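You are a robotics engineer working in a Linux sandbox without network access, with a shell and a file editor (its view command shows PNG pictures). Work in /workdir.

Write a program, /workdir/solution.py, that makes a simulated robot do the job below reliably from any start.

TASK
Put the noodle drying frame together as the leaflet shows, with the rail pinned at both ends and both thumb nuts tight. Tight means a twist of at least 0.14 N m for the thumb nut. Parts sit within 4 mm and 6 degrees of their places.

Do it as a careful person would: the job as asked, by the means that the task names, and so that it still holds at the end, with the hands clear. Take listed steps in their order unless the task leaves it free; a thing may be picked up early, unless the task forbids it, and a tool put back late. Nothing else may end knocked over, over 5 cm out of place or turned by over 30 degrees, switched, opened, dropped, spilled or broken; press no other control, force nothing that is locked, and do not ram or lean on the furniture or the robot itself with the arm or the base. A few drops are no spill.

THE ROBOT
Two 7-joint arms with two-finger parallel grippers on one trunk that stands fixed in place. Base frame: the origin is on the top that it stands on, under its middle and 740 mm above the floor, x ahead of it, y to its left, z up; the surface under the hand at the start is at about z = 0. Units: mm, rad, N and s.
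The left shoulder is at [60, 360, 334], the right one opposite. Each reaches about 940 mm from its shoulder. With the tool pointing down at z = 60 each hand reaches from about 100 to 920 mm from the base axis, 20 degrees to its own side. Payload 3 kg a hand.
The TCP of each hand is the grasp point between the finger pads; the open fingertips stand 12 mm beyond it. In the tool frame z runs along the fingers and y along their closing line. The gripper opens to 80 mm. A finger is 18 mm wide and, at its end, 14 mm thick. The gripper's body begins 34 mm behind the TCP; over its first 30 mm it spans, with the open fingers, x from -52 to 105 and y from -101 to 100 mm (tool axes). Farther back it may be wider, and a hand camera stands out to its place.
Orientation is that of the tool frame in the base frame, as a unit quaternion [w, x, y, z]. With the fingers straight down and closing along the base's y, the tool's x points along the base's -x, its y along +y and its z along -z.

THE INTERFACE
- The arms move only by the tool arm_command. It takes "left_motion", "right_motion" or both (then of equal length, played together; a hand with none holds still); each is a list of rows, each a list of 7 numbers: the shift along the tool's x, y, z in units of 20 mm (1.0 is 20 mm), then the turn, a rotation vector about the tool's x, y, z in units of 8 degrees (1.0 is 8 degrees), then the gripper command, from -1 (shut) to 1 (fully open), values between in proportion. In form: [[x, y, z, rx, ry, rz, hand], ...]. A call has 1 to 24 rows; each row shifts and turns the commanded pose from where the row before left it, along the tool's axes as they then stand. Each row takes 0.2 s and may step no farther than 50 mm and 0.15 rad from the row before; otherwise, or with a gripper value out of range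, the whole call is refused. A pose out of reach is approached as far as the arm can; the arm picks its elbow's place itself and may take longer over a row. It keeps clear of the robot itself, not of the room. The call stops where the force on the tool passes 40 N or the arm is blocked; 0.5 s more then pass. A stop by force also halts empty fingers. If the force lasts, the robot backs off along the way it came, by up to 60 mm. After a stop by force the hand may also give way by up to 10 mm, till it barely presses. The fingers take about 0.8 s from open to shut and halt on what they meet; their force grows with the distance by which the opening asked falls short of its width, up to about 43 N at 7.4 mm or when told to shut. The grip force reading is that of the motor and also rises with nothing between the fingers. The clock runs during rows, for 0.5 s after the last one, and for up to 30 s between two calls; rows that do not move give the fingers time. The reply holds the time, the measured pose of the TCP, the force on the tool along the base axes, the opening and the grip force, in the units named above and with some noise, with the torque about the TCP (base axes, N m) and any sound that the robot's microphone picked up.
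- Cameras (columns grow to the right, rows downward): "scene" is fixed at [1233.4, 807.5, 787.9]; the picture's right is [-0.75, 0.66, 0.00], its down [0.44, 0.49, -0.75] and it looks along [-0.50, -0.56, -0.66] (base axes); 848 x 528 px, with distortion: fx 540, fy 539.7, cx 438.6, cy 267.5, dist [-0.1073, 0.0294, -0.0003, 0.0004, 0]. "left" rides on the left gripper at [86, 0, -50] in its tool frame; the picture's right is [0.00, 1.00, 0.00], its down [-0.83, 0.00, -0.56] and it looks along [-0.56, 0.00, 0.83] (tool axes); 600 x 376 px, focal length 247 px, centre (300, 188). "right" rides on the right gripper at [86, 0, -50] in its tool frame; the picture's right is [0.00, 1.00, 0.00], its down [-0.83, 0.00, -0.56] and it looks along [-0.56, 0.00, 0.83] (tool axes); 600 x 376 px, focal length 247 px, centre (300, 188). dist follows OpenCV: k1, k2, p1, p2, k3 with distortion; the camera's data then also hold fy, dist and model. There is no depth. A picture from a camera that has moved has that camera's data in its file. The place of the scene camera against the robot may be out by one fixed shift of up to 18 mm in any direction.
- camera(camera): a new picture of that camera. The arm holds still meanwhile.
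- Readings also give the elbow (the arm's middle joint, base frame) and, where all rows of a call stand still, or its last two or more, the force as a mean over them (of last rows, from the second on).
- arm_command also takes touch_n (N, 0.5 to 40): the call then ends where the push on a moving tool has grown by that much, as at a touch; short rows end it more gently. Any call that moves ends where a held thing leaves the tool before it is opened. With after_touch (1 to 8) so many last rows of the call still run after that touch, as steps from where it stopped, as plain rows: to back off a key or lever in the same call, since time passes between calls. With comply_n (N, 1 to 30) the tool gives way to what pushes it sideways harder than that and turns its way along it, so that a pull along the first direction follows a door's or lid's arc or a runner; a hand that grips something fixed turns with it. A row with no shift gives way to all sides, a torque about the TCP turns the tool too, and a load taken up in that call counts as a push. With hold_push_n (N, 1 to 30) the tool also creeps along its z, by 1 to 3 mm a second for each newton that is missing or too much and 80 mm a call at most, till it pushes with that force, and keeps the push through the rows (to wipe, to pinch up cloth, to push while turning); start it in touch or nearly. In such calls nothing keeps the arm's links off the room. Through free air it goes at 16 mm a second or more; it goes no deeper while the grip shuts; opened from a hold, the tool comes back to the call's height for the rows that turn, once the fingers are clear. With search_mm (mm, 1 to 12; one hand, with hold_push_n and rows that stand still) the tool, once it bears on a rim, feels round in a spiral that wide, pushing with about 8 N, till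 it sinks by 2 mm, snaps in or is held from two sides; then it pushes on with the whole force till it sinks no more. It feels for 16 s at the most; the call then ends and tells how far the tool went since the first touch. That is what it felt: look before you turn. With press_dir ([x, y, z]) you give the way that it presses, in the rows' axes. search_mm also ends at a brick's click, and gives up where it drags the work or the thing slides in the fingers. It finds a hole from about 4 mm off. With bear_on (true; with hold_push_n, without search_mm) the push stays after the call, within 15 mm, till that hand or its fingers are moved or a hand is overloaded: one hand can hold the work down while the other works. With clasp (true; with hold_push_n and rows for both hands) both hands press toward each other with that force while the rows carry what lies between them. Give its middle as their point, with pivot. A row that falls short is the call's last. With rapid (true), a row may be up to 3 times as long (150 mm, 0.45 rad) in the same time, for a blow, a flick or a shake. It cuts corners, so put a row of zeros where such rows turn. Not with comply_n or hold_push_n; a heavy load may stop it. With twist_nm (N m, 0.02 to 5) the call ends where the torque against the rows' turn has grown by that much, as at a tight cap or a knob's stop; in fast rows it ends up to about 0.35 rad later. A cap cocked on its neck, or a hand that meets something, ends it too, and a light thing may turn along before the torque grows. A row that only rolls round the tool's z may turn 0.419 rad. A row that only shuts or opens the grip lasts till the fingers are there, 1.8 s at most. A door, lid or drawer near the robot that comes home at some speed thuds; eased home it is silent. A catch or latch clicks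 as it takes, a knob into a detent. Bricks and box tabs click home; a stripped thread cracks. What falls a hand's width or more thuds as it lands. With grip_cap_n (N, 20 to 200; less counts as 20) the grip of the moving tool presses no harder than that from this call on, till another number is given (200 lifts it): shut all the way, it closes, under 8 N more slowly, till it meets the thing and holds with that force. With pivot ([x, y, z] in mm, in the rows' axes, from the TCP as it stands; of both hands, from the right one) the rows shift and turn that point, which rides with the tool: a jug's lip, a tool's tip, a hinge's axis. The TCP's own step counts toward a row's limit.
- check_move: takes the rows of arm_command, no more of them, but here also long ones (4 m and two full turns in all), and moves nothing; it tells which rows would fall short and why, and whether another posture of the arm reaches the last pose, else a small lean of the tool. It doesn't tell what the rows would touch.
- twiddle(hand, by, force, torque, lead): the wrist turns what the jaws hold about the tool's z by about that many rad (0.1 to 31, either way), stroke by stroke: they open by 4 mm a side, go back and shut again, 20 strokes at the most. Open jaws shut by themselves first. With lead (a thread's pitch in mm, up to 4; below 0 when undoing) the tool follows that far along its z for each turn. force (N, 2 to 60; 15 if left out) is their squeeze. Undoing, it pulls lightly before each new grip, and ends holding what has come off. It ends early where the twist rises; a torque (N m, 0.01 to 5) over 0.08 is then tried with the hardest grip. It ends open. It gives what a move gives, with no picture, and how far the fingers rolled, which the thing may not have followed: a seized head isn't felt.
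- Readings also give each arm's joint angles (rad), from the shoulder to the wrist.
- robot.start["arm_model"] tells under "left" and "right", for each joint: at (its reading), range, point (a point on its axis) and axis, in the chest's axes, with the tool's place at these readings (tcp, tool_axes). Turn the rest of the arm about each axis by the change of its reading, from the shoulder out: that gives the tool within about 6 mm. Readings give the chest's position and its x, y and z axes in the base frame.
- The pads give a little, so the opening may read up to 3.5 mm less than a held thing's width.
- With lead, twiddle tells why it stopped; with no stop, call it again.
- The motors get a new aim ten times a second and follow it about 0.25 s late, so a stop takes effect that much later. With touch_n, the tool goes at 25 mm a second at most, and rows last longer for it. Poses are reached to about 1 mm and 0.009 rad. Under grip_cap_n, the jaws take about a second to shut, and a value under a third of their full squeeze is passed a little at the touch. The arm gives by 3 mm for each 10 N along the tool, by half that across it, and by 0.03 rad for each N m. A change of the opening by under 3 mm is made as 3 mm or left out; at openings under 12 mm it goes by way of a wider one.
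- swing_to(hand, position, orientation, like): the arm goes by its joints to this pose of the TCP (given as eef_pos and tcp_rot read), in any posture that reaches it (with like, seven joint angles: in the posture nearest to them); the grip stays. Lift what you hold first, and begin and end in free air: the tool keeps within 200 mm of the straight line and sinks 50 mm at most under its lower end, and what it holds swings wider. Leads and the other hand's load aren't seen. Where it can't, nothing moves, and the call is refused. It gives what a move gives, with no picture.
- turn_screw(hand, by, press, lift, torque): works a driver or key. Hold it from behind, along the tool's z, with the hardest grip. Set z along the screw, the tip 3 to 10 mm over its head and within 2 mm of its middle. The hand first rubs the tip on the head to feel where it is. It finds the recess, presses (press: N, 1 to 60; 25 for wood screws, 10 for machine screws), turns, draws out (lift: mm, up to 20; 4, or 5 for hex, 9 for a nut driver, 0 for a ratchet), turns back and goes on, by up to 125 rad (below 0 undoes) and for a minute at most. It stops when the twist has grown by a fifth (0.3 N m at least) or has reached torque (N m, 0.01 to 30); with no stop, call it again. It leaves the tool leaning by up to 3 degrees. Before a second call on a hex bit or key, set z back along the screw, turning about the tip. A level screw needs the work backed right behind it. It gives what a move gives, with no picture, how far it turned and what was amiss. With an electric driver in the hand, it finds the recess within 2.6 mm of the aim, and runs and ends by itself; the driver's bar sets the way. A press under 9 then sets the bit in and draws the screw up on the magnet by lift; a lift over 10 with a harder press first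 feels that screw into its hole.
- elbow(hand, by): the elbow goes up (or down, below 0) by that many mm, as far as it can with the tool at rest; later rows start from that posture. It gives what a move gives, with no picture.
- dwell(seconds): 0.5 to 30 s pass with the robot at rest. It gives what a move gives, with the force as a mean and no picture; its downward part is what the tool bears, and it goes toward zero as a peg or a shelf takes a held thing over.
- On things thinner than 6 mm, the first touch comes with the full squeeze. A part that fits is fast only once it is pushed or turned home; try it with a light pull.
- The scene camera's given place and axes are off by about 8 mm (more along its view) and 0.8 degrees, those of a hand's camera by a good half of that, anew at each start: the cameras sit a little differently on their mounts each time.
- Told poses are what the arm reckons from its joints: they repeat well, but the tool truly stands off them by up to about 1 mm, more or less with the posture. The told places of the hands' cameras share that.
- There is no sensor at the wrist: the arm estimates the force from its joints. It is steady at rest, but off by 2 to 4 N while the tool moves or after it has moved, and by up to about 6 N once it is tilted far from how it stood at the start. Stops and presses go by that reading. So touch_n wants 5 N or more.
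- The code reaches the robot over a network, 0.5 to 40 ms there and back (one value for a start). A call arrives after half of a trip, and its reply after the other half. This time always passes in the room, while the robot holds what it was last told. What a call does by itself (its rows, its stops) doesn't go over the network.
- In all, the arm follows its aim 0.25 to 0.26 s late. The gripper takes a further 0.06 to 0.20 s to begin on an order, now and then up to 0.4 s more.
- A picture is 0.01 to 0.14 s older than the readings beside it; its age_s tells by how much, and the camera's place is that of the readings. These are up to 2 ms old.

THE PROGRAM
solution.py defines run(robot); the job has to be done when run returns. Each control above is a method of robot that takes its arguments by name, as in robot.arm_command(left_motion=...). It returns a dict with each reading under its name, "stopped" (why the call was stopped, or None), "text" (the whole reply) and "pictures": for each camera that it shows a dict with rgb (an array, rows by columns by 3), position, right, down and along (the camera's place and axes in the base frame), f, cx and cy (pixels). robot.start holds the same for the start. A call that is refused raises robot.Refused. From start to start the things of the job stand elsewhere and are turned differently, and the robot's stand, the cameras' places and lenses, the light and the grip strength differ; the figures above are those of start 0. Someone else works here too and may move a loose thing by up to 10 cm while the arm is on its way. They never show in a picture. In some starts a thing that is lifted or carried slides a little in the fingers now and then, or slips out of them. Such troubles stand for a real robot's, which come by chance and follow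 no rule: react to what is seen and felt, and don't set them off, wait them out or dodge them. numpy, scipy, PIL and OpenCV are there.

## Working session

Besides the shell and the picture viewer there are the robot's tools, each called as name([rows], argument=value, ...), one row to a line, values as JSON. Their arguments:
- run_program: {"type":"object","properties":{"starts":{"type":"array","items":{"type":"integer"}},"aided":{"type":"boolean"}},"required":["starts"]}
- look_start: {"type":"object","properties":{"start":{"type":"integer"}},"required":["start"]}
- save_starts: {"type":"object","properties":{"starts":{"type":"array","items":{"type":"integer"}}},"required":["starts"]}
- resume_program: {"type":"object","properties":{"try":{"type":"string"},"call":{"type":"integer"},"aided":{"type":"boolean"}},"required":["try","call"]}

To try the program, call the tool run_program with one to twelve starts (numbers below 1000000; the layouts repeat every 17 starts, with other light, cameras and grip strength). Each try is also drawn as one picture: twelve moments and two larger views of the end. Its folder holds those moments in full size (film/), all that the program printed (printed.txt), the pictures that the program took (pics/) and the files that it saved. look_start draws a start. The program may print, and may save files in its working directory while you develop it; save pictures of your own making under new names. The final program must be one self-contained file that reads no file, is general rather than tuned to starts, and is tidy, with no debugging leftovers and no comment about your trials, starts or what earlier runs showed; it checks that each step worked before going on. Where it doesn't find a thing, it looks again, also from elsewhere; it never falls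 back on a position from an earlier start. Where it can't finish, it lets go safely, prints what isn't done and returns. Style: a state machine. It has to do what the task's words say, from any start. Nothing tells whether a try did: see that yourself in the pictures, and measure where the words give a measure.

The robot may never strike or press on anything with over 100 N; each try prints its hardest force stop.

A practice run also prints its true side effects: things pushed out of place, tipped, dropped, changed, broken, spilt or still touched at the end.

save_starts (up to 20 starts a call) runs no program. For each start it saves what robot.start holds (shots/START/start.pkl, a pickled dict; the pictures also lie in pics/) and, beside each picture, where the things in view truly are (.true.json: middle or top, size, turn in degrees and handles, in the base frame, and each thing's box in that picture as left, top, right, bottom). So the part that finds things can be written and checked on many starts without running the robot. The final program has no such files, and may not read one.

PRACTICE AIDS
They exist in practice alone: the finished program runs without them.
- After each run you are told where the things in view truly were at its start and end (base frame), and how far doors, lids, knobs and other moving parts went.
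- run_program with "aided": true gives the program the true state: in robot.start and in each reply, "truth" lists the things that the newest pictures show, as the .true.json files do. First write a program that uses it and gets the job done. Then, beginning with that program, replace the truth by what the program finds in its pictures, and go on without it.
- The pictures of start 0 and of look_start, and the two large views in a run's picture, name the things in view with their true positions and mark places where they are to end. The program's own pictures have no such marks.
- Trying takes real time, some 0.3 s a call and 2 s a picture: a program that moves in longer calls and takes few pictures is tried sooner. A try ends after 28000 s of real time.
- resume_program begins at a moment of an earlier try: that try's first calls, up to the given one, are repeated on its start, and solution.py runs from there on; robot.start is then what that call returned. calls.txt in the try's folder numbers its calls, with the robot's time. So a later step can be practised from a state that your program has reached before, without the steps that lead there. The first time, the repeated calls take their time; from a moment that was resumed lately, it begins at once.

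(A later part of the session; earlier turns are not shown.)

```bash
cd /workdir && cat src/e_arm.py && cat off.py && cat t_plan.py && cat go.sh
```

```text
# ----------------------------------------------------------------------------
# The arms: kinematics, bulk and paths
# ----------------------------------------------------------------------------

DOWN = pose(np.diag([-1.0, 1.0, -1.0]))
OPEN = 80.0


def fingers(opening):
    g = opening / 2
    return Boxes.spanning(*[(both(x), (side * (g + y0), side * (g + y1)), z) for side in both(1)
                            for x, y0, y1, z in ((9, 0, 14, (-6, 12)), (10, 6, 20, (-16, -6)),
                                                 (10.5, 11, 26, (-36, -16)))])


def palm(hand):
    """The hand without its fingers, padded by the room that it is to be given."""
    knob = (-48, 48 if hand == "left" else -48, -130)
    return Boxes.joined([
        Boxes.spanning((both(20), both(102), (-120, -34)), rounded=6),
        Boxes.spanning(((-52, -28), both(16), (-82, -45))),
        Boxes([shift(87, 0, -66) @ turn(Y, -34)], [(14, 14, 14)]),
        Boxes.capsule((20, 0, -92), (80, 0, -72), 7),
        Boxes.spanning((both(44), both(44), (-185, -95)), rounded=28),
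        Boxes.capsule((0, 0, -134), knob, 26)]).grown(3)


class Arm:
    LEVERS = np.array([800, 800, 500, 600, 330, 330, 200.0])

    def __init__(self, start, hand):
        model = start["arm_model"][hand]
        chest = pose(np.array(start["chest axes"], float).T, start["chest position"])
        self.hand = hand
        self.rest = np.array(model["at"], float)
        self.low, self.high = np.array(model["range"], float).T
        self.points = carry(chest, model["point"])
        self.axes = unit(np.array(model["axis"], float) @ chest[:3, :3].T)
        self.crosses = np.array([np.cross(np.eye(3), a) for a in self.axes])
        self.tool = chest @ pose(Rotation.from_matrix(np.array(model["tool_axes"]).T).as_matrix(), model["tcp"])
        self.palm = palm(hand)
        self.links = self.link_capsules()
        self.base = Boxes.capsule(self.points[0], self.points[0] * (1, 1, 0), 100)
        self.random = np.random.default_rng(0)

    def link_capsules(self):
        """(joint, capsules) of the links, as they stand at the model's own readings."""
        shoulder, _, upper, elbow, wrist, _, flange = self.points
        up, forward = unit(upper - shoulder), -self.axes[4] * np.sign(self.axes[4] @ (elbow - wrist))
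        tool_z = self.tool[:3, 2]
        out = unit(flange - wrist - tool_z * ((flange - wrist) @ tool_z))
        mirror = -1 if self.hand == "left" else 1
        side = mirror * np.cross(out, tool_z)
        hinge = mirror * np.cross(unit(elbow - upper), -up)
        head = wrist + 88 * out
        layout = [(1, shoulder, upper - 90 * up, 64),
                  (2, upper - 90 * up, elbow + 45 * hinge, 62), (2, elbow - 60 * hinge, elbow + 60 * hinge, 58),
                  (3, elbow - 45 * hinge, wrist - 290 * forward, 60),
                  (4, wrist - 290 * forward, wrist - 200 * forward + 10 * side, 57),
                  (4, wrist - 190 * forward + 40 * side, wrist - 90 * forward + 85 * side, 44),
                  (4, wrist - 90 * forward + 85 * side, wrist + 85 * side, 46),
                  (4, wrist - 5 * side, wrist + 80 * side, 54),
                  (5, wrist, head - 10 * tool_z, 52), (5, head + 10 * tool_z, head - 38 * tool_z, 48)]
        return [(joint, Boxes.capsule(a, b, radius + 8)) for joint, a, b, radius in layout]

    def motions(self, q):
        """How each link has moved from the model's posture: (..., 7, 4, 4)."""
        angle = (np.asarray(q, float) - self.rest)[..., None, None]
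        R = np.eye(3) + np.sin(angle) * self.crosses + (1 - np.cos(angle)) * (self.crosses @ self.crosses)
        G = np.zeros(R.shape[:-2] + (4, 4))
        G[..., :3, :3], G[..., 3, 3] = R, 1
        G[..., :3, 3] = self.points - (R @ self.points[..., None])[..., 0]
        for j in range(1, 7):
            G[..., j, :, :] = G[..., j - 1, :, :] @ G[..., j, :, :]
        return G

    def forward(self, q):
        return self.motions(q)[..., 6, :, :] @ self.tool

    def jacobian(self, q):
        """The tool's poses and Jacobians, with lengths in units of 300 mm."""
        G = self.motions(q)
        T = G[:, 6] @ self.tool
        axes = (G[..., :3, :3] @ self.axes[..., None])[..., 0]
        points = (G[..., :3, :3] @ self.points[..., None])[..., 0] + G[..., :3, 3]
        J = np.concatenate([np.cross(axes, T[:, None, :3, 3] - points) / 300, axes], axis=2)
        return T, J.transpose(0, 2, 1)

    def solve(self, targets, q, rounds):
        """Joint angles for the target poses, found from q, and which of them were reached."""
        q, busy = q.copy(), np.arange(len(q))
        for _ in range(rounds):
            T, J = self.jacobian(q[busy])
            turned = Rotation.from_matrix(targets[busy, :3, :3] @ T[:, :3, :3].transpose(0, 2, 1))
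            error = np.hstack([(targets[busy, :3, 3] - T[:, :3, 3]) / 300, turned.as_rotvec()])
            size = np.linalg.norm(error, axis=1)
            far = size > 1e-3
            busy, J, error, size = busy[far], J[far], error[far], size[far, None, None]
            if not len(busy):
                break
            damped = J @ J.transpose(0, 2, 1) + np.eye(6) * (1e-4 + 0.05 * np.minimum(size, 1))
            step = (J.transpose(0, 2, 1) @ np.linalg.solve(damped, error[..., None]))[..., 0]
            step /= np.maximum(np.abs(step).max(1, keepdims=True) / 0.5, 1)
            q[busy] = np.clip(q[busy] + step, self.low + 0.05, self.high - 0.05)
        reached = np.ones(len(q), bool)
        reached[busy] = False
        return q, reached

    def seeds(self, targets, count):
        way = targets[:, :2, 3] - self.points[0, :2]
        bearing = np.arctan2(way[:, 1], way[:, 0]) * self.axes[0, 2]
        q = np.tile([0, 0.5, 0, 1.8, 0, 0.8, 0], (len(targets), count, 1))
        swivel = self.random.uniform(-1, 1, count)
        q[..., 0], q[..., 2] = bearing[:, None] - 0.8 * swivel, swivel
        q[..., 4] = self.random.permutation(np.linspace(-2.2, 2.2, count))
        q[..., 6] = self.random.permutation(np.linspace(self.low[6] + 0.6, self.high[6] - 0.6, count))
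        return q

    def link_bulk(self, q):
        G = self.motions(q)
        return Boxes.joined([boxes.moved(G[..., joint, :, :]) for joint, boxes in self.links])

    def hand_bulk(self, opening, load=Boxes()):
        return Boxes.joined([self.palm, fingers(opening), load])

    def bulk(self, q, hand_bulk):
        return Boxes.joined([self.link_bulk(q), hand_bulk.moved(self.forward(q))])

    def strain(self, q):
        """How awkward postures are: near a joint's limit, stretched out or near singular."""
        room = np.minimum(q - self.low, self.high - q)
        J = self.jacobian(q)[1]
        agility = np.sqrt(np.maximum(np.linalg.eigvalsh(J @ J.transpose(0, 2, 1))[:, 0], 0))
        cost = (12 * (np.maximum(0.55 - room, 0) ** 2).sum(1) + 4 * np.maximum(1.1 - q[:, 3], 0) ** 2
                + 0.25 * q[:, 2] ** 2 + 0.05 * q[:, 4] ** 2 + 40 * np.maximum(0.25 - agility, 0) ** 2)
        return np.where((room.min(1) < 0.15) | (q[:, 3] < 0.68) | (agility < 0.05), np.inf, cost)

    def postures(self, routes, obstacles, near=None, tries=14):
        """For routes (n, waypoints, 4, 4) of the tool: the cost of the best way to
        follow each (inf if there is none) and its joint angles at the waypoints."""
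        count, steps = routes.shape[:2]
        seeds = self.seeds(routes[:, 0], tries)
        if near is not None:
            seeds[:, 0] = near
        owner = np.repeat(np.arange(count), tries)
        q, cost = np.zeros((len(owner), steps, 7)), np.zeros(len(owner))
        alive, last = np.arange(len(owner)), seeds.reshape(-1, 7)
        for k in range(steps):
            if not len(alive):
                break
            found, reached = self.solve(routes[owner[alive], k], last, 15 if k else 35)
            if k:
                reached &= np.abs(found - last).max(1) < 0.9
            alive, last = alive[reached], found[reached]
            if len(alive):
                cost[alive] = np.maximum(cost[alive], self.strain(last))
                fine = np.isfinite(cost[alive])
                alive, last = alive[fine], last[fine]
                q[alive, k] = last
        total = np.full(len(owner), np.inf)
        if len(alive):
            gap = self.link_bulk(q[alive]).gaps(obstacles, 35).min((1, 2))
            total[alive] = np.where(gap > 0, cost[alive] + (1 - gap / 35) ** 2 * 1.5, np.inf)
            if near is not None:
                total[alive] += 0.04 * ((q[alive, 0] - near) ** 2).sum(1)
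        best = total.reshape(count, tries).argmin(1) + np.arange(count) * tries
        return total[best], q[best]

    def path(self, start, goal, hand_bulk, obstacles, over=None, margin=16.0):
        """Joint waypoints from start to goal that keep clear of the obstacles, or None.
        If it easily can, the tool stays over the area ((x0, x1), (y0, y1))."""
        levers = self.LEVERS + np.linalg.norm(hand_bulk.poses[:, :3, 3], axis=1).max() * (np.arange(7) > 3) * 0.5

        def gaps(q):
            bulk = self.bulk(q, hand_bulk)
            gap = bulk.gaps(obstacles, margin)
            own = len(self.links)
            gap[:, own:] = np.minimum(gap[:, own:], hand_bulk.moved(self.forward(q)).gaps(self.base, margin))
            return gap

        ends = gaps(np.array([start, goal]))
        places = self.forward(np.array([start, goal]))[:, :3, 3]

        def free(a, b, area=None):
            q = np.linspace(a, b, int(length((b - a) * levers) / 14) + 2)
            if area is not None:
                track, bounds = self.forward(q)[:, :2, 3], np.vstack([places[:, :2], np.transpose(area)])
                if (track < bounds.min(0) - 10).any() or (track > bounds.max(0) + 10).any():
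                    return False
            need = np.minimum(margin, np.minimum(*[
                gap + 0.08 * np.maximum(np.linalg.norm((q - end) * levers, axis=1, keepdims=True) - 10, 0)
                for gap, end in zip(ends, (start, goal))])) - 0.5
            return all((gaps(q[k::4]) >= need[k::4]).all() for k in range(min(4, len(q))))

        def via(share, level, straight):
            """The posture so far along the way, at least this high, and over the straight line if asked."""
            q = start + share * (goal - start)
            T = self.forward(q)
            rise = max(level - T[2, 3], 0)
            spot = np.r_[(places[0] + share * (places[1] - places[0]))[:2], level] if straight else T[:3, 3] + rise * Z
            found, reached = self.solve(pose(T[:3, :3], spot)[None], q[None], 25)
            return found[0] if reached[0] else q + (0, -rise / 700, 0, 0, 0, 0, 0)

        def shortened(points, area=None):
            result, k = [points[0]], 0
            while k < len(points) - 1:
                k = next(j for j in range(len(points) - 1, k, -1) if j == k + 1 or free(points[k], points[j], area))
                result.append(points[k])
            return result

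        top = places[:, 2].max()
        for area in [None] if over is None else [over, None]:
            if free(start, goal, area):
                return [start, goal]
            for level in (top, *(h for h in (120, 200, 280, 360, 440) if h > top + 20)):
                shares = (0, 0.5, 1) if area is None else (0, 0.25, 0.5, 0.75, 1)
                points = [start, *(via(share, level, area is not None) for share in shares), goal]
                if all(free(*leg, area) for leg in zip(points, points[1:])):
                    return shortened(points, area)
        trees = [[start]], [[goal]]
        for k in range(400):
            aim = np.clip(start + (goal - start) * self.random.random() + self.random.normal(0, 0.6, 7),
                          self.low + 0.2, self.high - 0.2)
            grown, other = trees[k % 2], trees[1 - k % 2]
            branch = min(grown, key=lambda b: length((b[-1] - aim) * levers))
            step = aim - branch[-1]
            aim = branch[-1] + step * min(1, self.random.uniform(60, 400) / length(step * levers))
            if free(branch[-1], aim):
                grown.append(branch + [aim])
                meeting = min(other, key=lambda b: length((b[-1] - aim) * levers))
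                if free(aim, meeting[-1]):
                    points = grown[-1] + meeting[::-1]
                    return shortened(points[::-1] if k % 2 else points)
        return None
from dev import *
import time
_cwd=os.getcwd(); os.chdir('/tmp'); CK=None; exec(open('/workdir/harness.py').read()); os.chdir(_cwd); LOG=sys.stdout
class Fake: pass
def offline(f):
    ck=pickle.load(open(f,'rb')); r=Fake(); r.start=ck['start']; w=Workplace(r); w.read(ck['last']); load_state(w,ck['state']); return w
def why(hand,route,opening,obst):
    route=np.array(route); g=hand.arm.hand_bulk(opening).moved(route).gaps(obst,8)
    c,q=hand.arm.postures(route[None],obst,None,30); c2,q2=hand.arm.postures(route[None],Boxes(),None,30)
    return 'gaps',g.min(1).round(1),'box',g.argmin(1),'cost',c.round(2),'free',c2.round(2)
"""t_plan.py kind rest_index n : plan from random odd rests"""
from off import *
kind,ri,n=sys.argv[1],int(sys.argv[2]),int(sys.argv[3]); rng=np.random.default_rng(int(sys.argv[4]) if len(sys.argv)>4 else 0)
stage={'upright':'01','rail':'02','pin':'04','arm':'06','nut':'08','rod':'14'}[kind]
files=sorted(glob.glob(f'/workdir/runs/02[456]*/ck_{stage}.pkl'))
for k in range(n):
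    f=files[rng.integers(len(files))]; w=offline(f); slots=slots_of(w)
    if not w.loose(kind): continue
    part=w.loose(kind)[0]; others=Boxes.joined([p.shape.hull.moved(p.world()) for p in w.parts if p is not part])
    while True:
        c=w.plank.local[:2,3]+rng.normal(0,(130,260)); T=shift(*c,0)@turn(Z,rng.uniform(0,360))@RESTS[kind][ri]
        o=corners(part.shape.hull.moved(T)).reshape(-1,3)[:,:2]
        if part.shape.hull.moved(T).gaps(others).min()>12 and (o>w.table_top[:,0]).all() and (o<w.table_top[:,1]).all() and c[0]>w.plank.local[0,3]-200: break
    part.local=T; out=[]; t=time.time()
    for step in range(4):
        try: plan,slot=plan_step(w,[s for s in slots if not s.part and s.kind==kind])
        except Trouble as e: out.append('FAIL'); break
        out.append('%s %s %.1f %s'%(plan.part.kind,plan.hand.name[0],plan.cost,'' if slot else '>'+str(plan.rest[:3,3].round())))
        if slot: break
        plan.part.local=plan.rest; w.moved.append(plan.part)
    print(f[14:-10],T[:2,3].round(),'rel',carry(inverse(w.plank.local),T[:3,3])[:2].round(),out,round(time.time()-t),'s',flush=True)
#!/bin/bash
# go.sh STOP [ck.pkl] [PATIENCE]
cd /workdir; echo "STOP=$1; Job.PATIENCE=${3:-2}" > /tmp/stop.py; python3 build.py xj.py /tmp/stop.py ${2#-}
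```

```bash
cd /workdir && cat src/i_joining.py
```

```text
# ----------------------------------------------------------------------------
# Putting parts into the frame
# ----------------------------------------------------------------------------

# Leeway of the plank on the table and of each part in its place; only views of the whole frame move a rod along
PLAY = {
    "plank": (1.5, 1.5, 0.7, 0.05, 0.05, 0.4),
    "upright": (0.4, 0.4, 0.4, 1, 1, 1),
    "rail": (1.5, 0.8, 0.5, 1, 0.3, 0.3),
    "pin": (0.5, 0.5, 0.5, 1, 1, 0.1),
    "arm": (0.4, 0.4, 0.4, 1, 1, 1.2),
    "nut": (0.3, 0.3, 1, 0.5, 0.5, 0.1),
    "rod": (0.01, 1.5, 1, 0.1, 0.4, 0.5),
}

# How far the parts that have more leeway than a fit takes up may have shifted between two looks
SLACK = {"plank": (24, 24, 0, 0, 0, 6), "upright": (0, 0, 0, 1.5, 2, 0), "rail": (5, 0, 0, 0, 0, 0)}

# Heights over the seat at which the part is looked at (hover), starts to go in (depth) and
# stops (end); peek: how far it is held aside at first to show its place; corner: the corner
# that goes in first, leaning by lean degrees, dip deep and aside by lead, before it is slid
# home and set straight
ENTRIES = {
    "upright": handling(hover=41, depth=TENON, end=0, peek=5, corner=(8, 15, -TENON), lean=8, dip=2.2, lead=-1.3),
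    "arm": handling(hover=50, depth=20, end=0, peek=45, corner=(8.5, 10.5, 0), lean=11, dip=1.8, lead=1.3),
    "pin": handling(hover=42, depth=30, end=0, peek=20, corner=None),
    "nut": handling(hover=27, depth=15, end=6, peek=0, corner=None),
    "rod": handling(hover=34, depth=10, end=0, peek=0, corner=None),
}
PIVOTING = (0.7, 0.3, 0.7, 0.25, 1.5, 0.25)                     # leeway of the rail or a pin in the fingers
NUDGES = ((0, 0), (0, 0), (0, -1), (0, 1), (1, 0), (-1, 0))     # aims of one try after another
PITCH = 1.0              # of the studs' thread
TIGHT = 0.22             # N m, the twist that the nuts are tightened with
ASTRAY = 2.7             # how far from its place a part is set right
AWKWARD = 3.5            # cost of a plan that is worth avoiding
RAIL_SHORT = 22.0        # how far short of its place the rail's first stroke ends


class Slot:
    """A place in the frame: on which other place's part it sits, and where."""

    def __init__(self, kind, host, offset):
        self.kind, self.host, self.offset, self.part = kind, host, offset, None
        self.settled = False        # the part needs no more sliding or turning
        self.corrections = 0

    def seat(self):
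        return self.host.part.world() @ self.offset

    def goal(self):
        """Where the part is to be taken: a pin takes the rail along to the middle."""
        return self.seat() @ shift(-self.host.error()[0] if self.kind == "pin" else 0, 0, 0)

    def fill(self, part, offset=pose()):
        self.part = part
        part.attach(self.host.part, self.offset @ offset)

    def error(self):
        """How far the part stands from its place."""
        return (inverse(self.offset) @ self.part.local)[:3, 3]


def frame_slots(plank):
    """The places in the leaflet's order."""
    base = SimpleNamespace(part=plank)
    uprights = [Slot("upright", base, shift(side * POST_X, 0, PLANK_TOP)) for side in both(1)]
    rail = Slot("rail", base, shift(0, 0, PLANK_TOP + WINDOW))
    height = PLANK_TOP + SHOULDER + NOTCH_FLOOR + ROD_RADIUS
    return (uprights + [rail] + [Slot("pin", rail, shift(side * PIN_X, 0, 8)) for side in both(1)]
            + [Slot("arm", host, shift(0, 0, SHOULDER)) for host in uprights]
            + [Slot("nut", host, shift(0, 0, SHOULDER + ARM_TOP)) for host in uprights]
            + [Slot("rod", base, shift(0, y, height)) for y in NOTCHES])


def with_riders(place, part):
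    return [part] + [other for other in place.parts if other.rides_on(part)]


def measure_frame(place, views, hand=None, wider=None):
    """Fits the frame as far as it is built, and what the hand holds, to the views."""
    plank, frame = place.plank, with_riders(place, place.plank)
    for part in frame:
        if part.kind in ("rail", "rod"):
            part.anchor = part.anchor @ shift((inverse(part.anchor) @ part.local)[0, 3], 0, 0)
    free = {part: PLAY[part.kind] for part in frame}
    if hand and hand.load:
        free[hand.load] = IN_HAND
    free.update(wider or {})
    parts = list(free)
    free.update(onlookers(views, hand))
    plank.local = levelled(plank.local)

    def poses():
        return {node: (node.local, node.anchor) for node in free}

    def restore(saved):
        for node in free:
            node.local, node.anchor = saved[node]

    before = poses()
    result = fit(views, parts, free, place.parts)
    for part in (part for part in frame if part.kind in SLACK):
        group, fitted, enough = with_riders(place, part), poses(), 0.95 if part.kind == "rail" else 0.82
        if result.under(enough, part) or result.under(enough, *group):
            search(views, part, place.parts, SLACK[part.kind])
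            if np.allclose(part.local, fitted[part][0]):
                continue
            if part.kind == "rail":
                part.anchor = part.local
            second = fit(views, parts, free, place.parts)
            if second.amount(*parts) > result.amount(*parts) + 1 + 0.04 * result.expected(*group):
                print('SHIFTED',part.kind,six(fitted[part][0]),six(part.local),round(result.amount(*parts)),round(second.amount(*parts)),file=LOG)
                result = second
            else:
                restore(fitted)
    if result.under(0.5, *frame):
        print('LOST FRAME',shares(result),file=LOG)
        restore(before)
        raise Trouble("the frame is not where it was")
    return result


def entry_paths(kind):
    """The ways in, as poses of the part relative to its seat: from where it is looked
    at, over the rim, and on till it sits."""
    e, paths = ENTRIES[kind], []
    for sx, sy in itertools.product(both(1), both(1)) if e.corner else ((1, 1), (-1, 1)):
        start = [shift(-sx * e.peek, 0, e.hover), shift(0, 0, e.hover)]
        if not e.corner:
            paths.append(start + [shift(0, 0, e.depth + rise) for rise in (3, -4, -7)] + [shift(0, 0, e.end)])
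            continue

        def leaning(share, aside, height):
            lean = pose(spin(np.radians(e.lean * share) * np.array([-sy, sx, 0])))
            return shift(sx * aside, sy * aside, e.depth + height) @ about(np.multiply(e.corner, (sx, sy, 1)), lean)

        home = -np.sign(e.lead)
        paths.append(start + [leaning(1, e.lead, 4), leaning(1, e.lead, -e.dip), leaning(1, home * 1.3, -e.dip),
                              leaning(0.5, home * 1.3, -e.dip - 1), leaning(0, home * 1.2, -e.dip - 3),
                              leaning(0, home, -e.dip - 7), shift(sx * home * 0.7, sy * home * 0.7, 0)])
    return paths


def paths_to(slot):
    if slot.kind == "rail":
        stroke = np.linspace(-RAIL_END - POST_X - 45, -RAIL_SHORT, 8)
        return [[slot.seat() @ S @ shift(x, 0, 0) for x in stroke] for S in END_FOR_END]
    return [[slot.goal() @ T for T in path] for path in entry_paths(slot.kind)]


def foresee(place, kind):
    """The workplace as it will be when a kind of part is due, and that kind's slots."""
    future, slots = copy.copy(place), frame_slots(place.plank)
    earlier = list(itertools.takewhile(lambda slot: slot.kind != kind, slots))
    for slot in earlier:
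        slot.fill(Part(slot.kind, pose()))
    future.parts = [p for p in place.parts if all(p.kind != s.kind for s in earlier)] + [s.part for s in earlier]
    return future, [slot for slot in slots if slot.kind == kind]


def pairings(place, slots):
    """Shares loose parts out among slots: (part, slot, plan), without a plan where it is out of reach."""
    parts = place.loose(slots[0].kind)
    plans = [[plan_pick(place, part, paths_to(slot)) for slot in slots] for part in parts]
    costs = np.reshape([[plan.cost if plan else 30.0 for plan in row] for row in plans], (len(parts), len(slots)))
    return [(parts[i], slots[j], plans[i][j]) for i, j in zip(*linear_sum_assignment(costs))]


def plan_clearing(place, parts):
    """A way to move aside another part that lies close to these."""
    wanted = Boxes.joined([part.shape.hull.moved(part.local) for part in parts])
    gaps = {part: part.shape.hull.moved(part.local).gaps(wanted, 60).min()
            for part in place.loose() if part not in parts and part.kind != "block"}
    return plan_move(place, sorted((part for part in gaps if gaps[part] < 60), key=gaps.get))


def plan_fetching(place):
    """A way to move out, before the frame is in the way, a part that would be hard to reach."""
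    for kind in ("nut", "pin", "arm", "rail"):
        future, slots = foresee(place, kind)
        for part, slot, direct in pairings(future, slots):
            cost = direct.cost if direct else np.inf
            hemmed_in = kind == "nut" and part.shape.hull.moved(part.local).gaps(place.site(), 130).min() < 130
            if part in place.moved or (cost < AWKWARD and not hemmed_in):
                continue
            print('FETCH',kind,cost,hemmed_in,file=LOG)
            plan = plan_relay(place, part, paths_to(slot), future, max(cost - 1, AWKWARD - 1))
            if not plan and not direct and not any(pick_options(future, part, HANDLING[kind].moving)):
                plan = plan_move(place, [part]) or plan_clearing(place, [part])
            if plan:
                return plan
    return None


def plan_step(place, slots):
    """The way to fill one of the slots, the harder of two first, else to make that possible."""
    kind = slots[0].kind
    for first in range(0, len(slots), 2):
        ready = [(plan, slot) for _, slot, plan in pairings(place, slots[first:first + 2]) if plan]
        if ready:
            return (min if len(slots) > 2 else max)(ready, key=lambda pair: pair[0].cost)
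    for slot, part in itertools.product(slots[:2], place.loose(kind)):
        plan = plan_relay(place, part, paths_to(slot))
        if plan:
            return plan, None
    plan = plan_move(place, place.loose(kind)) or plan_clearing(place, place.loose(kind))
    if not plan:
        place.felt = Boxes()
        raise Trouble(f"no {kind} can be taken to its place")
    return plan, None


def lower_into(place, hand, slot):
    """Brings the held part to its slot and sets it in from above. The other hand watches
    a pin, whose head hides its tip from the hand's own camera, and any second try."""
    part, entry = hand.load, ENTRIES[slot.kind]
    path = entry_paths(slot.kind)[bring(place, hand, paths_to(slot))]
    planned, foot = part.local, part.shape.edges[:, 2].min()

    def tools(poses, aside=pose()):
        return [slot.goal() @ T @ aside @ inverse(part.local) for T in poses]

    def height():
        return (inverse(slot.seat()) @ hand.pose @ part.local)[2, 3]

    for attempt, nudge in enumerate(NUDGES):
        if (attempt or slot.kind == "pin") and place.other(hand).parked:
            spots = np.array([carry(slot.goal() @ T, foot * Z) for T in (path[0], path[2])])
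            place.watch(hand, spots, tools(path) + [tools(path)[-1] @ shift(0, 0, -RETREAT)])
        views = place.close_views()
        if not check_grip(place, hand, views) or apart(planned, part.local)[1] > 12:
            raise Trouble(f"the {part.kind} does not sit in the fingers as it should")
        result = measure_frame(place, views, hand, {part: PIVOTING} if slot.kind == "pin" else None)
        if result.under(0.4, *with_riders(place, slot.host.part)):
            raise Trouble(f"the place of the {part.kind} is not where it should be")
        off_centre = (inverse(slot.goal()) @ slot.seat())[0, 3]
        aside = shift(*nudge, 0) @ about(10 * Z, pose(spin(-off_centre / (SHANK + 10) * Y)))
        print('  aim inhand',six(part.local),'host',six(slot.host.part.local),file=LOG)
        if hand.glide(*tools(path[1:3], aside), step=10, rest=1):
            hand.glide(tools(path)[0], step=10)
            raise Trouble(f"the {part.kind} does not get to its place")
        print('  over',(inverse(slot.seat()) @ hand.pose @ part.local)[:3,3].round(1),hand.force,file=LOG)
        stopped = hand.glide(*tools(path[3:-2], aside), *tools(path[-2:-1]), step=1.6, touch_n=12)
        print('entered',slot.kind,bool(stopped),(inverse(slot.seat()) @ hand.pose @ part.local)[:3,3].round(1),hand.force,file=LOG)
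        if not stopped and height() < path[-2][2, 3] + 1.5:
            hand.glide(shift(0, 0, -0.8) @ tools(path)[-1], step=4, touch_n=10)
            print('home',(inverse(slot.seat()) @ hand.pose @ part.local)[:3,3].round(1),hand.force,file=LOG)
            if height() < entry.end + 2.5:
                return
        hand.glide(shift(0, 0, entry.hover - height()) @ hand.aim, tools(path)[0], step=8)
    raise Trouble(f"the {slot.kind} does not go in")


def leave_in(place, hand, slot, part, height=0.0):
    """Lets go of a part that is in its slot, so high over the seat, and checks that it sits there."""
    if slot.kind == "pin":
        slot.host.fill(slot.host.part)
    slot.fill(part, shift(0, 0, height))
    slot.settled = slot.kind != "nut"
    let_go(hand, 5 if slot.kind == "rod" else 10)
    hand.open()
    views = place.close_views() + [place.picture("scene")]
    result = measure_frame(place, views, hand, {part: np.add(PLAY[part.kind], (0, 0, 2, 0, 0, 0))})
    print('seated',part.kind,six(inverse(slot.offset)@part.local),'host',six(slot.host.part.local),file=LOG)
    if result.under(0.5, part) or length(slot.error() - height * Z) > 4.5:
        raise Trouble(f"the {part.kind} does not sit in its place")


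def reach_for(place, slot):
    """Takes a hand to over a part that is in the frame, from where it can take it to its goal."""
    part, plans = slot.part, []
    for plan in pick_options(place, part, HANDLING[slot.kind].seated):
        end = slot.goal() @ plan.grip
        route = [part.world() @ plan.grip, end, end @ shift(0, 0, -RETREAT)]
        plan.cost += best_route(plan.hand, [route], plan.opening, place.obstacles([part]), plan.joints)[0]
        plans += [plan] if np.isfinite(plan.cost) else []
    if not plans:
        raise NoRoom(f"no hand can get at the {slot.kind} in the frame")
    plan = min(plans, key=lambda plan: plan.cost)
    approach(place, plan)
    if measure_frame(place, [place.picture(plan.hand.name), place.picture("scene")], plan.hand).under(0.5, part):
        raise Trouble(f"the {slot.kind} is not where it was")
    print('REACH',slot.kind,plan.hand.name,round(plan.cost,2),slot.error(),six(plan.grip),file=LOG)
    return plan


def set_right(place, slot):
    """Takes hold of a part that is in the frame, and slides it to its place."""
    plan = reach_for(place, slot)
    take_hold(place, plan)
    plan.hand.glide(slot.goal() @ inverse(slot.part.world()) @ plan.hand.aim, step=4, touch_n=20, rest=1)
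    leave_in(place, plan.hand, slot, slot.part)


def tighten(place, slot):
    """Turns a nut that is on its stud down till the twist has twice risen to what is asked."""
    plan, nut, stops = reach_for(place, slot), slot.part, 0
    hand = plan.hand
    descend(place, plan)
    for _ in range(10):
        reply = hand.call("twiddle", hand=hand.name, by=4 * np.pi, lead=PITCH, torque=TIGHT)
        hand.aim, hand.opening = hand.pose, hand.gap
        if hand.gap < plan.width - 5:
            raise Trouble("the fingers have lost the nut")
        rolled = reply.get("fingers rolled", 0.0)
        slot.fill(nut, shift(0, 0, max(0, slot.error()[2] - PITCH * rolled / (2 * np.pi))))
        measure_frame(place, [place.picture(hand.name)], hand)
        print('  screwed',rolled,slot.error(),[t[1] for t in truths(place.robot,'nut')],file=LOG)
        stops = stops + 1 if "twist" in (reply["stopped"] or "") and (not stops or rolled < 1) else 0
        if stops >= 2 and slot.error()[2] < 1.5:
            slot.settled = True
            hand.glide(shift(0, 0, RETREAT) @ hand.aim, step=12)
            return
        upright = aligned(hand.aim[:3, 2], -Z) @ hand.aim
        hand.glide(pose(upright[:3, :3], (nut.world() @ plan.grip)[:3, 3]), step=3, rest=1)
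    raise Trouble("the nut does not get tight")


def thread_rail(place, hand, slot):
    """Slides the held rail through both windows while the other hand watches."""
    part, watcher = hand.load, place.other(hand)
    way = END_FOR_END[bring(place, hand, paths_to(slot))]

    def watch_from_far_end():
        line = slot.seat() @ way
        place.unseen = part.shape.hull.moved(line)
        place.aim_camera(watcher, line[:3, 3], [slanted(heading(-line[:3, 0]) + aside, slant)
                                                for aside in (-55, -35, 35, 55) for slant in (75, 60)], 300)
        place.unseen = Boxes()

    def watch_from_side(face):
        line = slot.seat() @ way
        place.watch(hand, carry(line, [(face - 6, 0, z) for z in both(10)]),
                    [shift(x * line[:3, 0]) @ hand.aim for x in (0, 25, 50)])

    def rail_at(x=None):
        """The point of the rail's axis that is so far along its place, else its tip."""
        rail = inverse(slot.seat() @ way) @ hand.pose @ part.local
        return carry(rail, (RAIL_END if x is None else x - rail[0, 3]) * X)

    def look():
        views = place.close_views() + [place.picture("scene")]
        check_grip(place, hand, views)
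        measure_frame(place, views, hand, {part: PIVOTING})
        part.anchor = part.local
        print('  look tip',rail_at(),'w1',rail_at(-POST_X)[1:],'inhand',six(part.local),'plank',six(place.plank.local),file=LOG)

    def move_tip(*tip):
        """Once the rail is well through the first window, it is steered about that."""
        bearing = np.r_[-POST_X, np.clip(rail_at(-POST_X)[1:], -2, 2)]
        rail = shift(tip) @ aligned(X, tip - bearing if tip[0] > 0 else X) @ shift(-RAIL_END, 0, 0)
        return hand.glide(slot.seat() @ way @ rail @ inverse(part.local), step=8, rest=1)

    def slides_to(*tip):
        """Moves the tip on; tells whether the frame stayed where it was."""
        before = place.plank.local
        stopped = move_tip(*tip)
        look()
        return not stopped and length((place.plank.local - before)[:2, 3]) < 2.5

    def lined_up(face, goal):
        """Brings the tip up to a window till it arrives at the goal; tells where it was aimed for that."""
        aim = goal
        for _ in range(4):
            slides_to(face - 20, *aim)
            slides_to(face - 6, *aim)
            miss = rail_at()[1:] - goal
            if length(miss) < 0.9:
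                break
            aim = aim - 0.7 * miss
        return aim

    def passes(face):
        for attempt, nudge in enumerate(NUDGES):
            if attempt == 1:
                move_tip(face - 20, 0, 0)
                watch_from_side(face)
            if slides_to(face + 11, *lined_up(face, 1.5 * np.array(nudge))):
                if attempt and face < 0:
                    watch_from_far_end()
                return True
        return False

    watch_from_far_end()
    try:
        look()
        if not (passes(-POST_X - 8) and all(slides_to(x, 0, 0) or slides_to(x + 5, 0, 0) for x in (-70, -20, 35))
                and passes(POST_X - 8)):
            raise Trouble("the rail does not go through the windows")
    except Trouble:
        move_tip(-POST_X - 45, 0, 0)
        raise
    move_tip(RAIL_END - RAIL_SHORT, 0, 0)
    slot.fill(part, way @ shift(-RAIL_SHORT, 0, 0) @ way)
    slot.settled = False
    let_go(hand, 14)


# ----------------------------------------------------------------------------
# Checking the frame
# ----------------------------------------------------------------------------

def look_at_frame(place):
    """Pictures of the frame from over both of its ends and from the scene camera."""
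    frame, views = place.plank.local, []
    for side in both(1):
        outward = side * frame[:3, 0]
        directions = [slanted(heading(-outward) + aside, slant) for aside in (-40, 0, 40) for slant in (25, 40)]
        for hand in sorted(place.hands.values(), key=lambda h: (h.parked, -h.side * outward[1])):
            with contextlib.suppress(NoRoom):
                place.park(place.other(hand))
                views.append(place.view_of(hand, carry(frame, (side * 40, 0, 170)), directions, 300))
                break
    return views + [place.picture("scene")]


def locate_frame(place, views):
    """Finds the plank, with all that is on it, also where it has been moved."""
    plank, before, frame = place.plank, place.plank.local, with_riders(place, place.plank)

    def share():
        return fit(views, frame, {plank: FLAT}, place.parts).share(*frame)

    trials = [(share(), plank.local)]
    if trials[0][0] < 0.7:
        others = [part for part in place.parts if part not in frame]
        seen = [T for view in views for _, T in guesses(view, plank.shape, pose(), around(before, 150), others, 2)]
        for T in [before] + seen:
            plank.local = T if T[:3, 0] @ before[:3, 0] > 0 else T @ turn(Z, 180)
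            search(views, plank, place.parts, (30, 30, 0, 0, 0, 5))
            trials.append((share(), plank.local))
        print('LOCATE',six(before),[(round(t[0],2),six(t[1])[[0,1,5]].tolist()) for t in trials],file=LOG)
    score, plank.local = max(trials, key=lambda trial: trial[0])
    if score < 0.5:
        plank.local = before
        raise Trouble("the plank is not in view")


def inspect_frame(place, slots):
    """Measures the frame afresh. Empties the slots that have lost their parts, and fills
    those in which a missing part turns out to be."""
    height = max(corners(p.shape.hull.moved(p.world()))[..., 2].max() for p in with_riders(place, place.plank))
    room = Boxes.spanning((both(210), both(160), (0, height))).moved(place.plank.local)
    place.unseen = Boxes.joined([slab(50), room])
    views = look_at_frame(place)
    place.unseen = Boxes()
    locate_frame(place, views)
    for slot in slots:
        if slot.part and slot.kind in ("rod", "rail"):
            search(views, slot.part, place.parts, (45, 0, 0, 0, 0, 0))
    result = measure_frame(place, views, wider={p: (2, *PLAY["rod"][1:]) for p in place.built() if p.kind == "rod"})
    place.check_loose(views)
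    for slot in reversed(slots):
        if slot.part and len(with_riders(place, slot.part)) == 1:
            colour, shown = colour_fit(views, slot.part, place.parts)
            print('  inspect',slot.kind,six(inverse(slot.offset)@slot.part.local),round(result.share(slot.part),2),round(result.amount(slot.part)),np.round([colour,shown],2),file=LOG)
            if shown > 0.3 and (colour < 0.25 or result.under(0.25 / colour, slot.part)):
                place.forget(slot.part)
                slot.part = None
    for slot in slots:
        if not slot.part and slot.host.part and place.missing(slot.kind):
            part = Part(slot.kind, slot.offset, slot.host.part)
            along, up = 45 * (slot.kind in ("rod", "rail")), 7 * (slot.kind == "nut")
            search(views, part, place.parts, (along, 0, up, 0, 0, 0))
            if merit(views, part, place.parts, PLAY[slot.kind]) > 0.75:
                print('FOUND IN SLOT',slot.kind,file=LOG)
                slot.fill(part, inverse(slot.offset) @ part.local)
                slot.settled = slot.kind != "nut"
                place.parts.append(part)
```

```bash
cd /workdir && cat src/j_job.py src/g_cell.py
```

```text
# ----------------------------------------------------------------------------
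# The job as a state machine: each state does one step and returns the next state
# ----------------------------------------------------------------------------

class Job:
    PATIENCE = 8        # troubles in a row after which the job is given up
    STEPS = 400         # and states in all

    def __init__(self, robot):
        self.robot, self.place = robot, Workplace(robot)
        self.slots, self.slot, self.plan = [], None, None
        self.troubles, self.inspected = 0, False

    def run(self, state):
        for _ in range(self.STEPS):
            try:
                print('STATE',state.__name__,file=LOG)
                state = state()
            except (Trouble, self.robot.Refused) as trouble:
                print(f"Trouble: {trouble}.")
                print('TROUBLE',trouble,file=LOG)
                self.troubles += 1
                state = self.recover if self.troubles <= self.PATIENCE else None
            if not state:
                break
        self.finish()

    def holder(self):
        return next((hand for hand in self.place.hands.values() if hand.load), None)

    def survey(self):
        self.place.survey(self.troubles)
        self.slots, self.troubles = frame_slots(self.place.plank), 0
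        return self.choose

    def choose(self):
        """Decides what is to be done next."""
        place, empty = self.place, [slot for slot in self.slots if not slot.part]
        if self.holder():
            return self.join if self.slot in empty and self.troubles < 2 else self.put_aside
        if place.last_seen is not None or any(place.missing(slot.kind) for slot in empty):
            place.seek()
        self.slot = next((slot for slot in self.slots if slot.part and not slot.settled), None)
        if self.slot:
            return self.settle
        if not empty:
            return None if self.inspected else self.inspect
        self.plan = empty == self.slots and len(place.moved) < 10 and plan_fetching(place)
        if not self.plan:
            self.plan, self.slot = plan_step(place, [slot for slot in empty if slot.kind == empty[0].kind])
        print('PLAN',self.plan.part.kind,self.plan.hand.name,round(self.plan.cost,2),self.plan.part.local[:3,3],six(self.plan.grip),self.plan.rest is not None and self.plan.rest[:3,3],'cpu',round(_time.process_time(),1),file=LOG)
        return self.pick

    def pick(self):
        pick_up(self.place, self.plan)
        return self.join if self.slot else self.relay

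    def relay(self):
        set_down(self.place, self.holder(), [self.plan.rest])
        return self.choose

    def put_aside(self):
        if self.holder():
            put_aside(self.place, self.holder())
        return self.choose

    def join(self):
        place, hand, slot = self.place, self.holder(), self.slot
        self.inspected = False
        place.park(place.other(hand))
        check_grip(place, hand, [place.picture(hand.name)])
        if slot.kind == "rail":
            thread_rail(place, hand, slot)
        else:
            lower_into(place, hand, slot)
            leave_in(place, hand, slot, hand.load, ENTRIES[slot.kind].end)
        self.troubles = 0
        return self.choose

    def settle(self):
        """Tightens a nut, or slides another part to its place."""
        self.inspected = False
        if self.slot.kind == "nut":
            tighten(self.place, self.slot)
        else:
            self.slot.settled = True
            self.slot.corrections += 1
            set_right(self.place, self.slot)
        self.troubles = 0
        return self.choose

    def check_hands(self):
        """Gives up what has slipped out of the fingers, and opens them where they are shut on something else."""
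        self.place.read(self.robot.dwell(seconds=1))
        for hand in self.place.hands.values():
            if hand.load and hand.gap < 3:
                self.place.forget(hand.load)
                hand.load = None
            elif hand.load:
                hand.held_width = min(hand.held_width, hand.gap + 3)
            elif hand.opening == 0 and hand.gap > 3:
                hand.set_fingers(hand.gap + 8)

    def recover(self):
        """Frees the hands after a trouble; then all is looked at afresh."""
        self.check_hands()
        if not self.slots:
            return self.survey
        self.place.unseen = Boxes()
        for hand in self.place.hands.values():
            if not hand.load and not hand.parked:
                self.place.back_off(hand)
        return self.inspect

    def inspect(self):
        """Looks the frame over and marks what has to be set right."""
        inspect_frame(self.place, self.slots)
        for slot in self.slots:
            if slot.part and length(slot.error()) > ASTRAY and HANDLING[slot.kind].seated and slot.corrections < 4:
                print('ASTRAY',slot.kind,slot.error(),file=LOG)
                slot.settled = False
        self.inspected = True
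        return self.choose

    def finish(self):
        """Puts down what is still held, clears the hands away and tells how far the job is done."""
        parking = [functools.partial(self.place.park, hand) for hand in self.place.hands.values()]
        for step in [self.check_hands, self.put_aside, *parking, self.put_aside, *parking]:
            try:
                step()
            except (Trouble, self.robot.Refused) as trouble:
                print(f"Trouble: {trouble}.")
        undone = [slot.kind for slot in self.slots if not (slot.part and slot.settled and length(slot.error()) < 4)]
        if undone or not self.slots:
            print("Not done:", ", ".join(undone) or "all of it")
        else:
            print("The frame is together." if self.inspected else "Not done: the last check of the frame")


def run(robot):
    job = Job(robot)
    job.run(job.survey)
# ----------------------------------------------------------------------------
# The workplace: what stands where, looking at it and moving among it
# ----------------------------------------------------------------------------

KIT = {"block": 1, "upright": 2, "rail": 1, "arm": 2, "rod": 6, "pin": 2, "nut": 2}
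REACH = ((-60, 980), (-850, 1000))   # the part of the table that is searched
HOVER = 45.0                         # height over a thing at which the hand stands by
RETREAT = 40.0                       # how far the hand draws back from a thing
TABLE = Boxes.spanning(((-900, 1600), both(1600), (-200, 0)))
BEHIND = Boxes.spanning(((-900, 120), both(190), (0, 1100)), ((-900, -60), both(1600), (0, 220)))


def slab(height):
    """Stands for all things on the table up to a height, till they are found."""
    return Boxes.spanning(((170, 1600), both(1600), (0, height)))


def bare_table(views):
    """Which points of a fine grid over the table the views show to be bare, and the table's extent."""
    points = ground(REACH, 4)
    bare = np.any([sample(colour_map(view, "table"), view.project(points)) > 0.5 for view in views], axis=0)
    bare = cv2.medianBlur(bare.astype(np.uint8), 3)
    _, labels, sizes, _ = cv2.connectedComponentsWithStats(cv2.morphologyEx(bare, cv2.MORPH_OPEN, np.ones((5, 5))))
    if len(sizes) < 2:
        raise Trouble("the table is not in view")
    top = points[labels == 1 + sizes[1:, cv2.CC_STAT_AREA].argmax(), :2]
    return bare > 0, np.percentile(top, (0.5, 99.5), axis=0).T


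def slanted(azimuth, slant):
    """A direction that is slanted from straight down toward an azimuth."""
    return carry(tool_turn(azimuth, slant), Z)


class Workplace:
    def __init__(self, robot):
        self.robot = robot
        self.hands = {name: Hand(robot, name, self.read) for name in HANDS}
        self.scene_mount = Node(camera_pose(robot.start["pictures"]["scene"]))
        self.table_colours = {}
        self.parts, self.plank = [], None
        self.moved = []                     # the parts that have been put down elsewhere
        self.last_seen = None               # where a thing was that has gone missing
        self.unseen = slab(270)
        self.felt = Boxes()                 # where the fingers have met something unknown
        self.bare_table = self.table_top = None

    def read(self, reply):
        for hand in self.hands.values():
            hand.read(reply)

    def other(self, hand):
        return next(h for h in self.hands.values() if h is not hand)

    def tools(self):
        return {name: Node(hand.pose) for name, hand in self.hands.items()}

    def loose(self, kind=None):
        return [p for p in self.parts if p.parent is None and p.kind in KIT and kind in (None, p.kind)]

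    def built(self):
        return [p for p in self.parts if isinstance(p.parent, Part)]

    def site(self):
        """The room that the finished frame takes up."""
        return Boxes.spanning((both(RAIL_END), both(108), (0, 236))).moved(self.plank.local)

    def missing(self, kind):
        return KIT[kind] - sum(p.kind == kind for p in self.parts)

    # -- moving about

    def obstacles(self, ignoring=()):
        """Everything that stands still: the table, the back of the robot and what is not held.
        A rod that lies in its notches may be brushed."""
        standing = [p.shape.hull.moved(p.world()).grown(-2.5 if p.kind == "rod" and p.parent else 0)
                    for p in self.parts if p not in ignoring and not isinstance(p.parent, str)]
        return Boxes.joined([TABLE, BEHIND, self.unseen, self.felt] + standing)

    def obstacles_for(self, hand):
        other = self.other(hand)
        return Boxes.joined([self.obstacles(), other.bulk().grown(8), other.arm.base])

    def travel(self, hand, joints, target):
        """Takes an arm through free air to a posture; what it holds is kept over the table."""
        hand.parked = False
        over = self.table_top + (70, -70) if hand.load else None
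        for _ in range(8):
            path = hand.arm.path(hand.joints, joints, hand.hand_bulk(), self.obstacles_for(hand), over)
            if path is None:
                break
            if hand.follow(path, target):
                return
        raise NoRoom(f"no clear way for the {hand.name} arm")

    def go_to_best(self, hand, targets, costs, margin=20):
        """Takes the tool to the cheapest of the poses that leave it this much room, and opens empty fingers."""
        targets, obstacles = np.array(targets), self.obstacles_for(hand)
        room = hand.arm.hand_bulk(OPEN, hand.load_bulk()).moved(targets).gaps(obstacles, margin + 15).min(1)
        costs = np.where(room >= margin, np.array(costs) + (margin + 15 - room) / 30, np.inf)
        order = [k for k in np.argsort(costs) if np.isfinite(costs[k])]
        for first in range(0, len(order), 48):
            batch = order[first:first + 48]
            strain, joints = hand.arm.postures(targets[batch, None], obstacles, hand.joints, 8)
            best = np.argmin(strain + costs[batch])
            if np.isfinite(strain[best]):
                self.travel(hand, joints[best, 0], targets[batch[best]])
                if not hand.load:
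                    hand.open()
                return
        raise NoRoom(f"no room for the {hand.name} hand")

    def back_off(self, hand):
        """Draws a hand back or up, whichever gives it more room, if it needs any."""
        targets = np.array([hand.aim, hand.aim @ shift(0, 0, -RETREAT), shift(0, 0, RETREAT) @ hand.aim])
        room = hand.hand_bulk().moved(targets).gaps(self.obstacles_for(hand), 60).min(1)
        hand.glide(targets[room.argmax()], step=12, touch_n=20, rest=1)

    def park(self, hand):
        if not hand.parked:
            targets = [shift(330, hand.side * 720, 380) @ tool_turn(yaw, 0) for yaw in range(0, 360, 45)]
            self.go_to_best(hand, targets, np.zeros(len(targets)))
            hand.parked = True

    # -- looking

    def picture(self, camera):
        picture = self.robot.camera(camera=camera)["pictures"][camera]
        mount, bulk = self.scene_mount, []
        for name, hand in self.hands.items():
            if name == camera:
                hand.pose, mount = camera_pose(picture) @ inverse(hand.told_mount), hand.mount
            else:
                bulk += [hand.arm.link_bulk(hand.joints).grown(-6), hand.arm.palm.moved(hand.pose), hand.arm.base]
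            bulk.append(fingers(hand.gap).grown(1.5).moved(hand.pose))
        view = View(picture, mount, self.tools(), Boxes.joined(bulk))
        colour = table_colour(view)
        if colour is not None:
            self.table_colours[camera] = colour
        view.table_colour = self.table_colours.get(camera, next(iter(self.table_colours.values()), np.zeros(3)))
        return view

    def aim_camera(self, hand, point, directions, distance, cost=lambda tool: 0.0):
        """Has a hand's camera look at a point along one of the directions."""
        targets = [shift(point) @ aligned(-Z, direction) @ turn(Z, roll) @ DOWN @ shift(0, 0, -distance)
                   @ inverse(hand.mount.local) for direction in directions for roll in range(0, 360, 30)]
        self.go_to_best(hand, targets, [cost(tool) for tool in targets])

    def view_of(self, hand, *aim):
        self.aim_camera(hand, *aim)
        return self.picture(hand.name)

    def view_from_above(self, hand, point, distance):
        directions = [-Z] + [slanted(azimuth, slant) for slant in (20, 40) for azimuth in range(0, 360, 45)]
        return self.view_of(hand, point, directions, distance,
                            lambda tool: angle_between((tool @ hand.mount.local)[:3, 2], -Z) / 10)

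    def close_views(self):
        """Pictures from the hands that are at the work."""
        return [self.picture(name) for name, hand in self.hands.items() if not hand.parked]

    def watch(self, hand, points, tools):
        """Has the other hand look at points from the side, if it can keep clear of these poses of the hand."""
        watcher, middle = self.other(hand), points.mean(0)
        screens = Boxes.joined([hand.bulk()] + [p.shape.solid.moved(p.world()) for p in self.built()])

        def cost(tool):
            eye = (tool @ watcher.mount.local)[:3, 3]
            return 8 * screens.hide(points, eye).mean() + 3 * (1 - abs(unit(eye - middle) @ hand.pose[:3, 1]))

        self.unseen = Boxes.joined([hand.hand_bulk().moved(tool) for tool in tools])
        with contextlib.suppress(NoRoom):
            self.aim_camera(watcher, middle, [slanted(azimuth, slant) for azimuth in range(0, 360, 20)
                                              for slant in (50, 70)], 210, cost)
        self.unseen = Boxes()

    def overview(self, attempt):
        """Pictures of the whole table from high up, from other places at each attempt."""
        for hand in self.hands.values():
            hand.glide(shift(0, 0, max(0, 380 - hand.pose[2, 3])) @ hand.pose, step=45)
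        for hand in self.hands.values():
            self.park(hand)
        views = [self.picture("scene")]
        middle = (bare_table(views)[1][0, 1] - 295) * X + carry(turn(Z, 140 * attempt), 70 * X) * (attempt > 0)
        for hand in self.hands.values():
            self.park(self.other(hand))
            views += [self.view_from_above(hand, middle + hand.side * y * Y, 430) for y in (170, 500)]
        return views

    def views_round(self, point):
        """Three close pictures of a point from each hand, with the hand turned differently."""
        views, directions = [], [slanted(azimuth, 28) for azimuth in range(0, 360, 45)]
        for hand in reversed(self.hands.values()):
            self.park(self.other(hand))
            turns = [hand.pose]
            for _ in range(3):
                views.append(self.view_of(hand, point, directions, 270,
                                          lambda tool: sum(max(0, 80 - apart(tool, t)[1]) for t in turns) / 15))
                turns.append(hand.pose)
        return views

    def survey(self, attempt):
        """Looks the table over, corrects the cameras and finds the things."""
        self.parts, self.unseen = [], slab(270)
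        self.scene_mount.local = camera_pose(self.robot.start["pictures"]["scene"])
        for hand in self.hands.values():
            hand.mount.local = hand.told_mount
        wide = self.overview(attempt)
        leaflet = find_leaflet(wide)
        planks = [p for view in wide[1:] for p in find("plank", [view], [], REACH, 1, RESTS["plank"], ROUGH)]
        if not (leaflet and planks):
            raise Trouble("the plank and the leaflet are not both in view")
        plank = Part("plank", levelled(max(planks, key=lambda p: p.score).local))
        self.parts, self.unseen = [leaflet], slab(60)
        views = wide + self.views_round(plank.local[:3, 3])
        agreeing = calibrate(views, plank, [leaflet])
        if wide[0] not in agreeing or any(sum(v.mount is h.mount for v in agreeing) < 3 for h in self.hands.values()):
            raise Trouble("the cameras do not agree about the plank")
        fit(views, [leaflet], {leaflet: FLAT}, [plank], (10, 6, 3, 1.5))
        self.parts, self.plank = [leaflet, plank], plank
        for kind in KIT:
            self.parts += find(kind, wide, self.parts, REACH, KIT[kind], RESTS[kind][:2 if kind == "pin" else 1])
        things = self.parts[1:]
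        result = fit(views, things, {**dict.fromkeys(things, FLAT), **camera_leeway(views)}, self.parts)
        print('SURVEY',len(agreeing),shares(result),len(things),file=LOG)
        if result.share(plank) < 0.85:
            raise Trouble("the plank has not stayed where it was")
        self.bare_table, self.table_top = bare_table(wide)
        self.unseen = Boxes()

    def still_there(self, views, part):
        """Whether a loose thing lies where it did; close views follow it if it has crept."""
        close, before = [view for view in views if view.mount.parent], part.local
        if part.kind == "rail" and rolled_over(close, part, self.parts):
            return False
        if colour_fit(close, part, self.parts)[1] < 0.45:
            colour, shown = colour_fit(views, part, self.parts)
            return shown < 0.6 or colour > 0.15
        if merit(views, part, self.parts, (2, 2, 0.3, 0.1, 0.1, 1.5)) > 0.5:
            part.local = before
            return True
        part.local = before
        search(views, part, self.parts, (7, 7, 0, 0, 0, 3))
        print('LOOSE',part.kind,six(before),six(part.local),file=LOG)
        return merit(views, part, self.parts, FLAT) > CONVINCING

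    def check_loose(self, views, near=None):
        """Forgets the loose things that the views show to be gone, and tells which they are."""
        gone = [part for part in self.loose() if (near is None or length((part.local[:3, 3] - near)[:2]) < 330)
                and not self.still_there(views, part)]
        for part in gone:
            print('GONE',part.kind,six(part.local),file=LOG)
            self.forget(part)
        return gone

    def forget(self, part):
        self.last_seen = part.world(self.tools())[:3, 3]
        self.parts.remove(part)

    def seek(self):
        """Looks for the missing things, from over where one was last seen and then from elsewhere."""
        spots = [(750, 170), (600, -170), (600, 500), (600, -500), (350, 500), (350, -500), (750, -100)]
        if self.last_seen is not None:
            x, y, _ = self.last_seen
            spots = [(x, y), (x - 130, y - 130), (x - 130, y + 130)] + spots
        self.unseen = slab(60)
        for x, y in spots:
            hand, views = self.hands["left" if y > 0 else "right"], []
            for aside in both(60):
                with contextlib.suppress(NoRoom):
                    self.park(self.other(hand))
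                    views.append(self.view_from_above(hand, (min(x, 800), y + aside, 0), 330))
            views.append(self.picture("scene"))
            self.check_loose(views)
            for kind in filter(self.missing, KIT):
                self.parts += find(kind, views, self.parts, REACH, self.missing(kind))
            print('SEEK',x,y,[(p.kind,six(p.local).tolist(),round(p.score,2)) for p in self.parts[-2:] if hasattr(p,'score')],list(filter(self.missing, KIT)),file=LOG)
            if not any(self.missing(kind) for kind in KIT if kind != "block"):
                break
        self.unseen, self.last_seen = Boxes(), None
```

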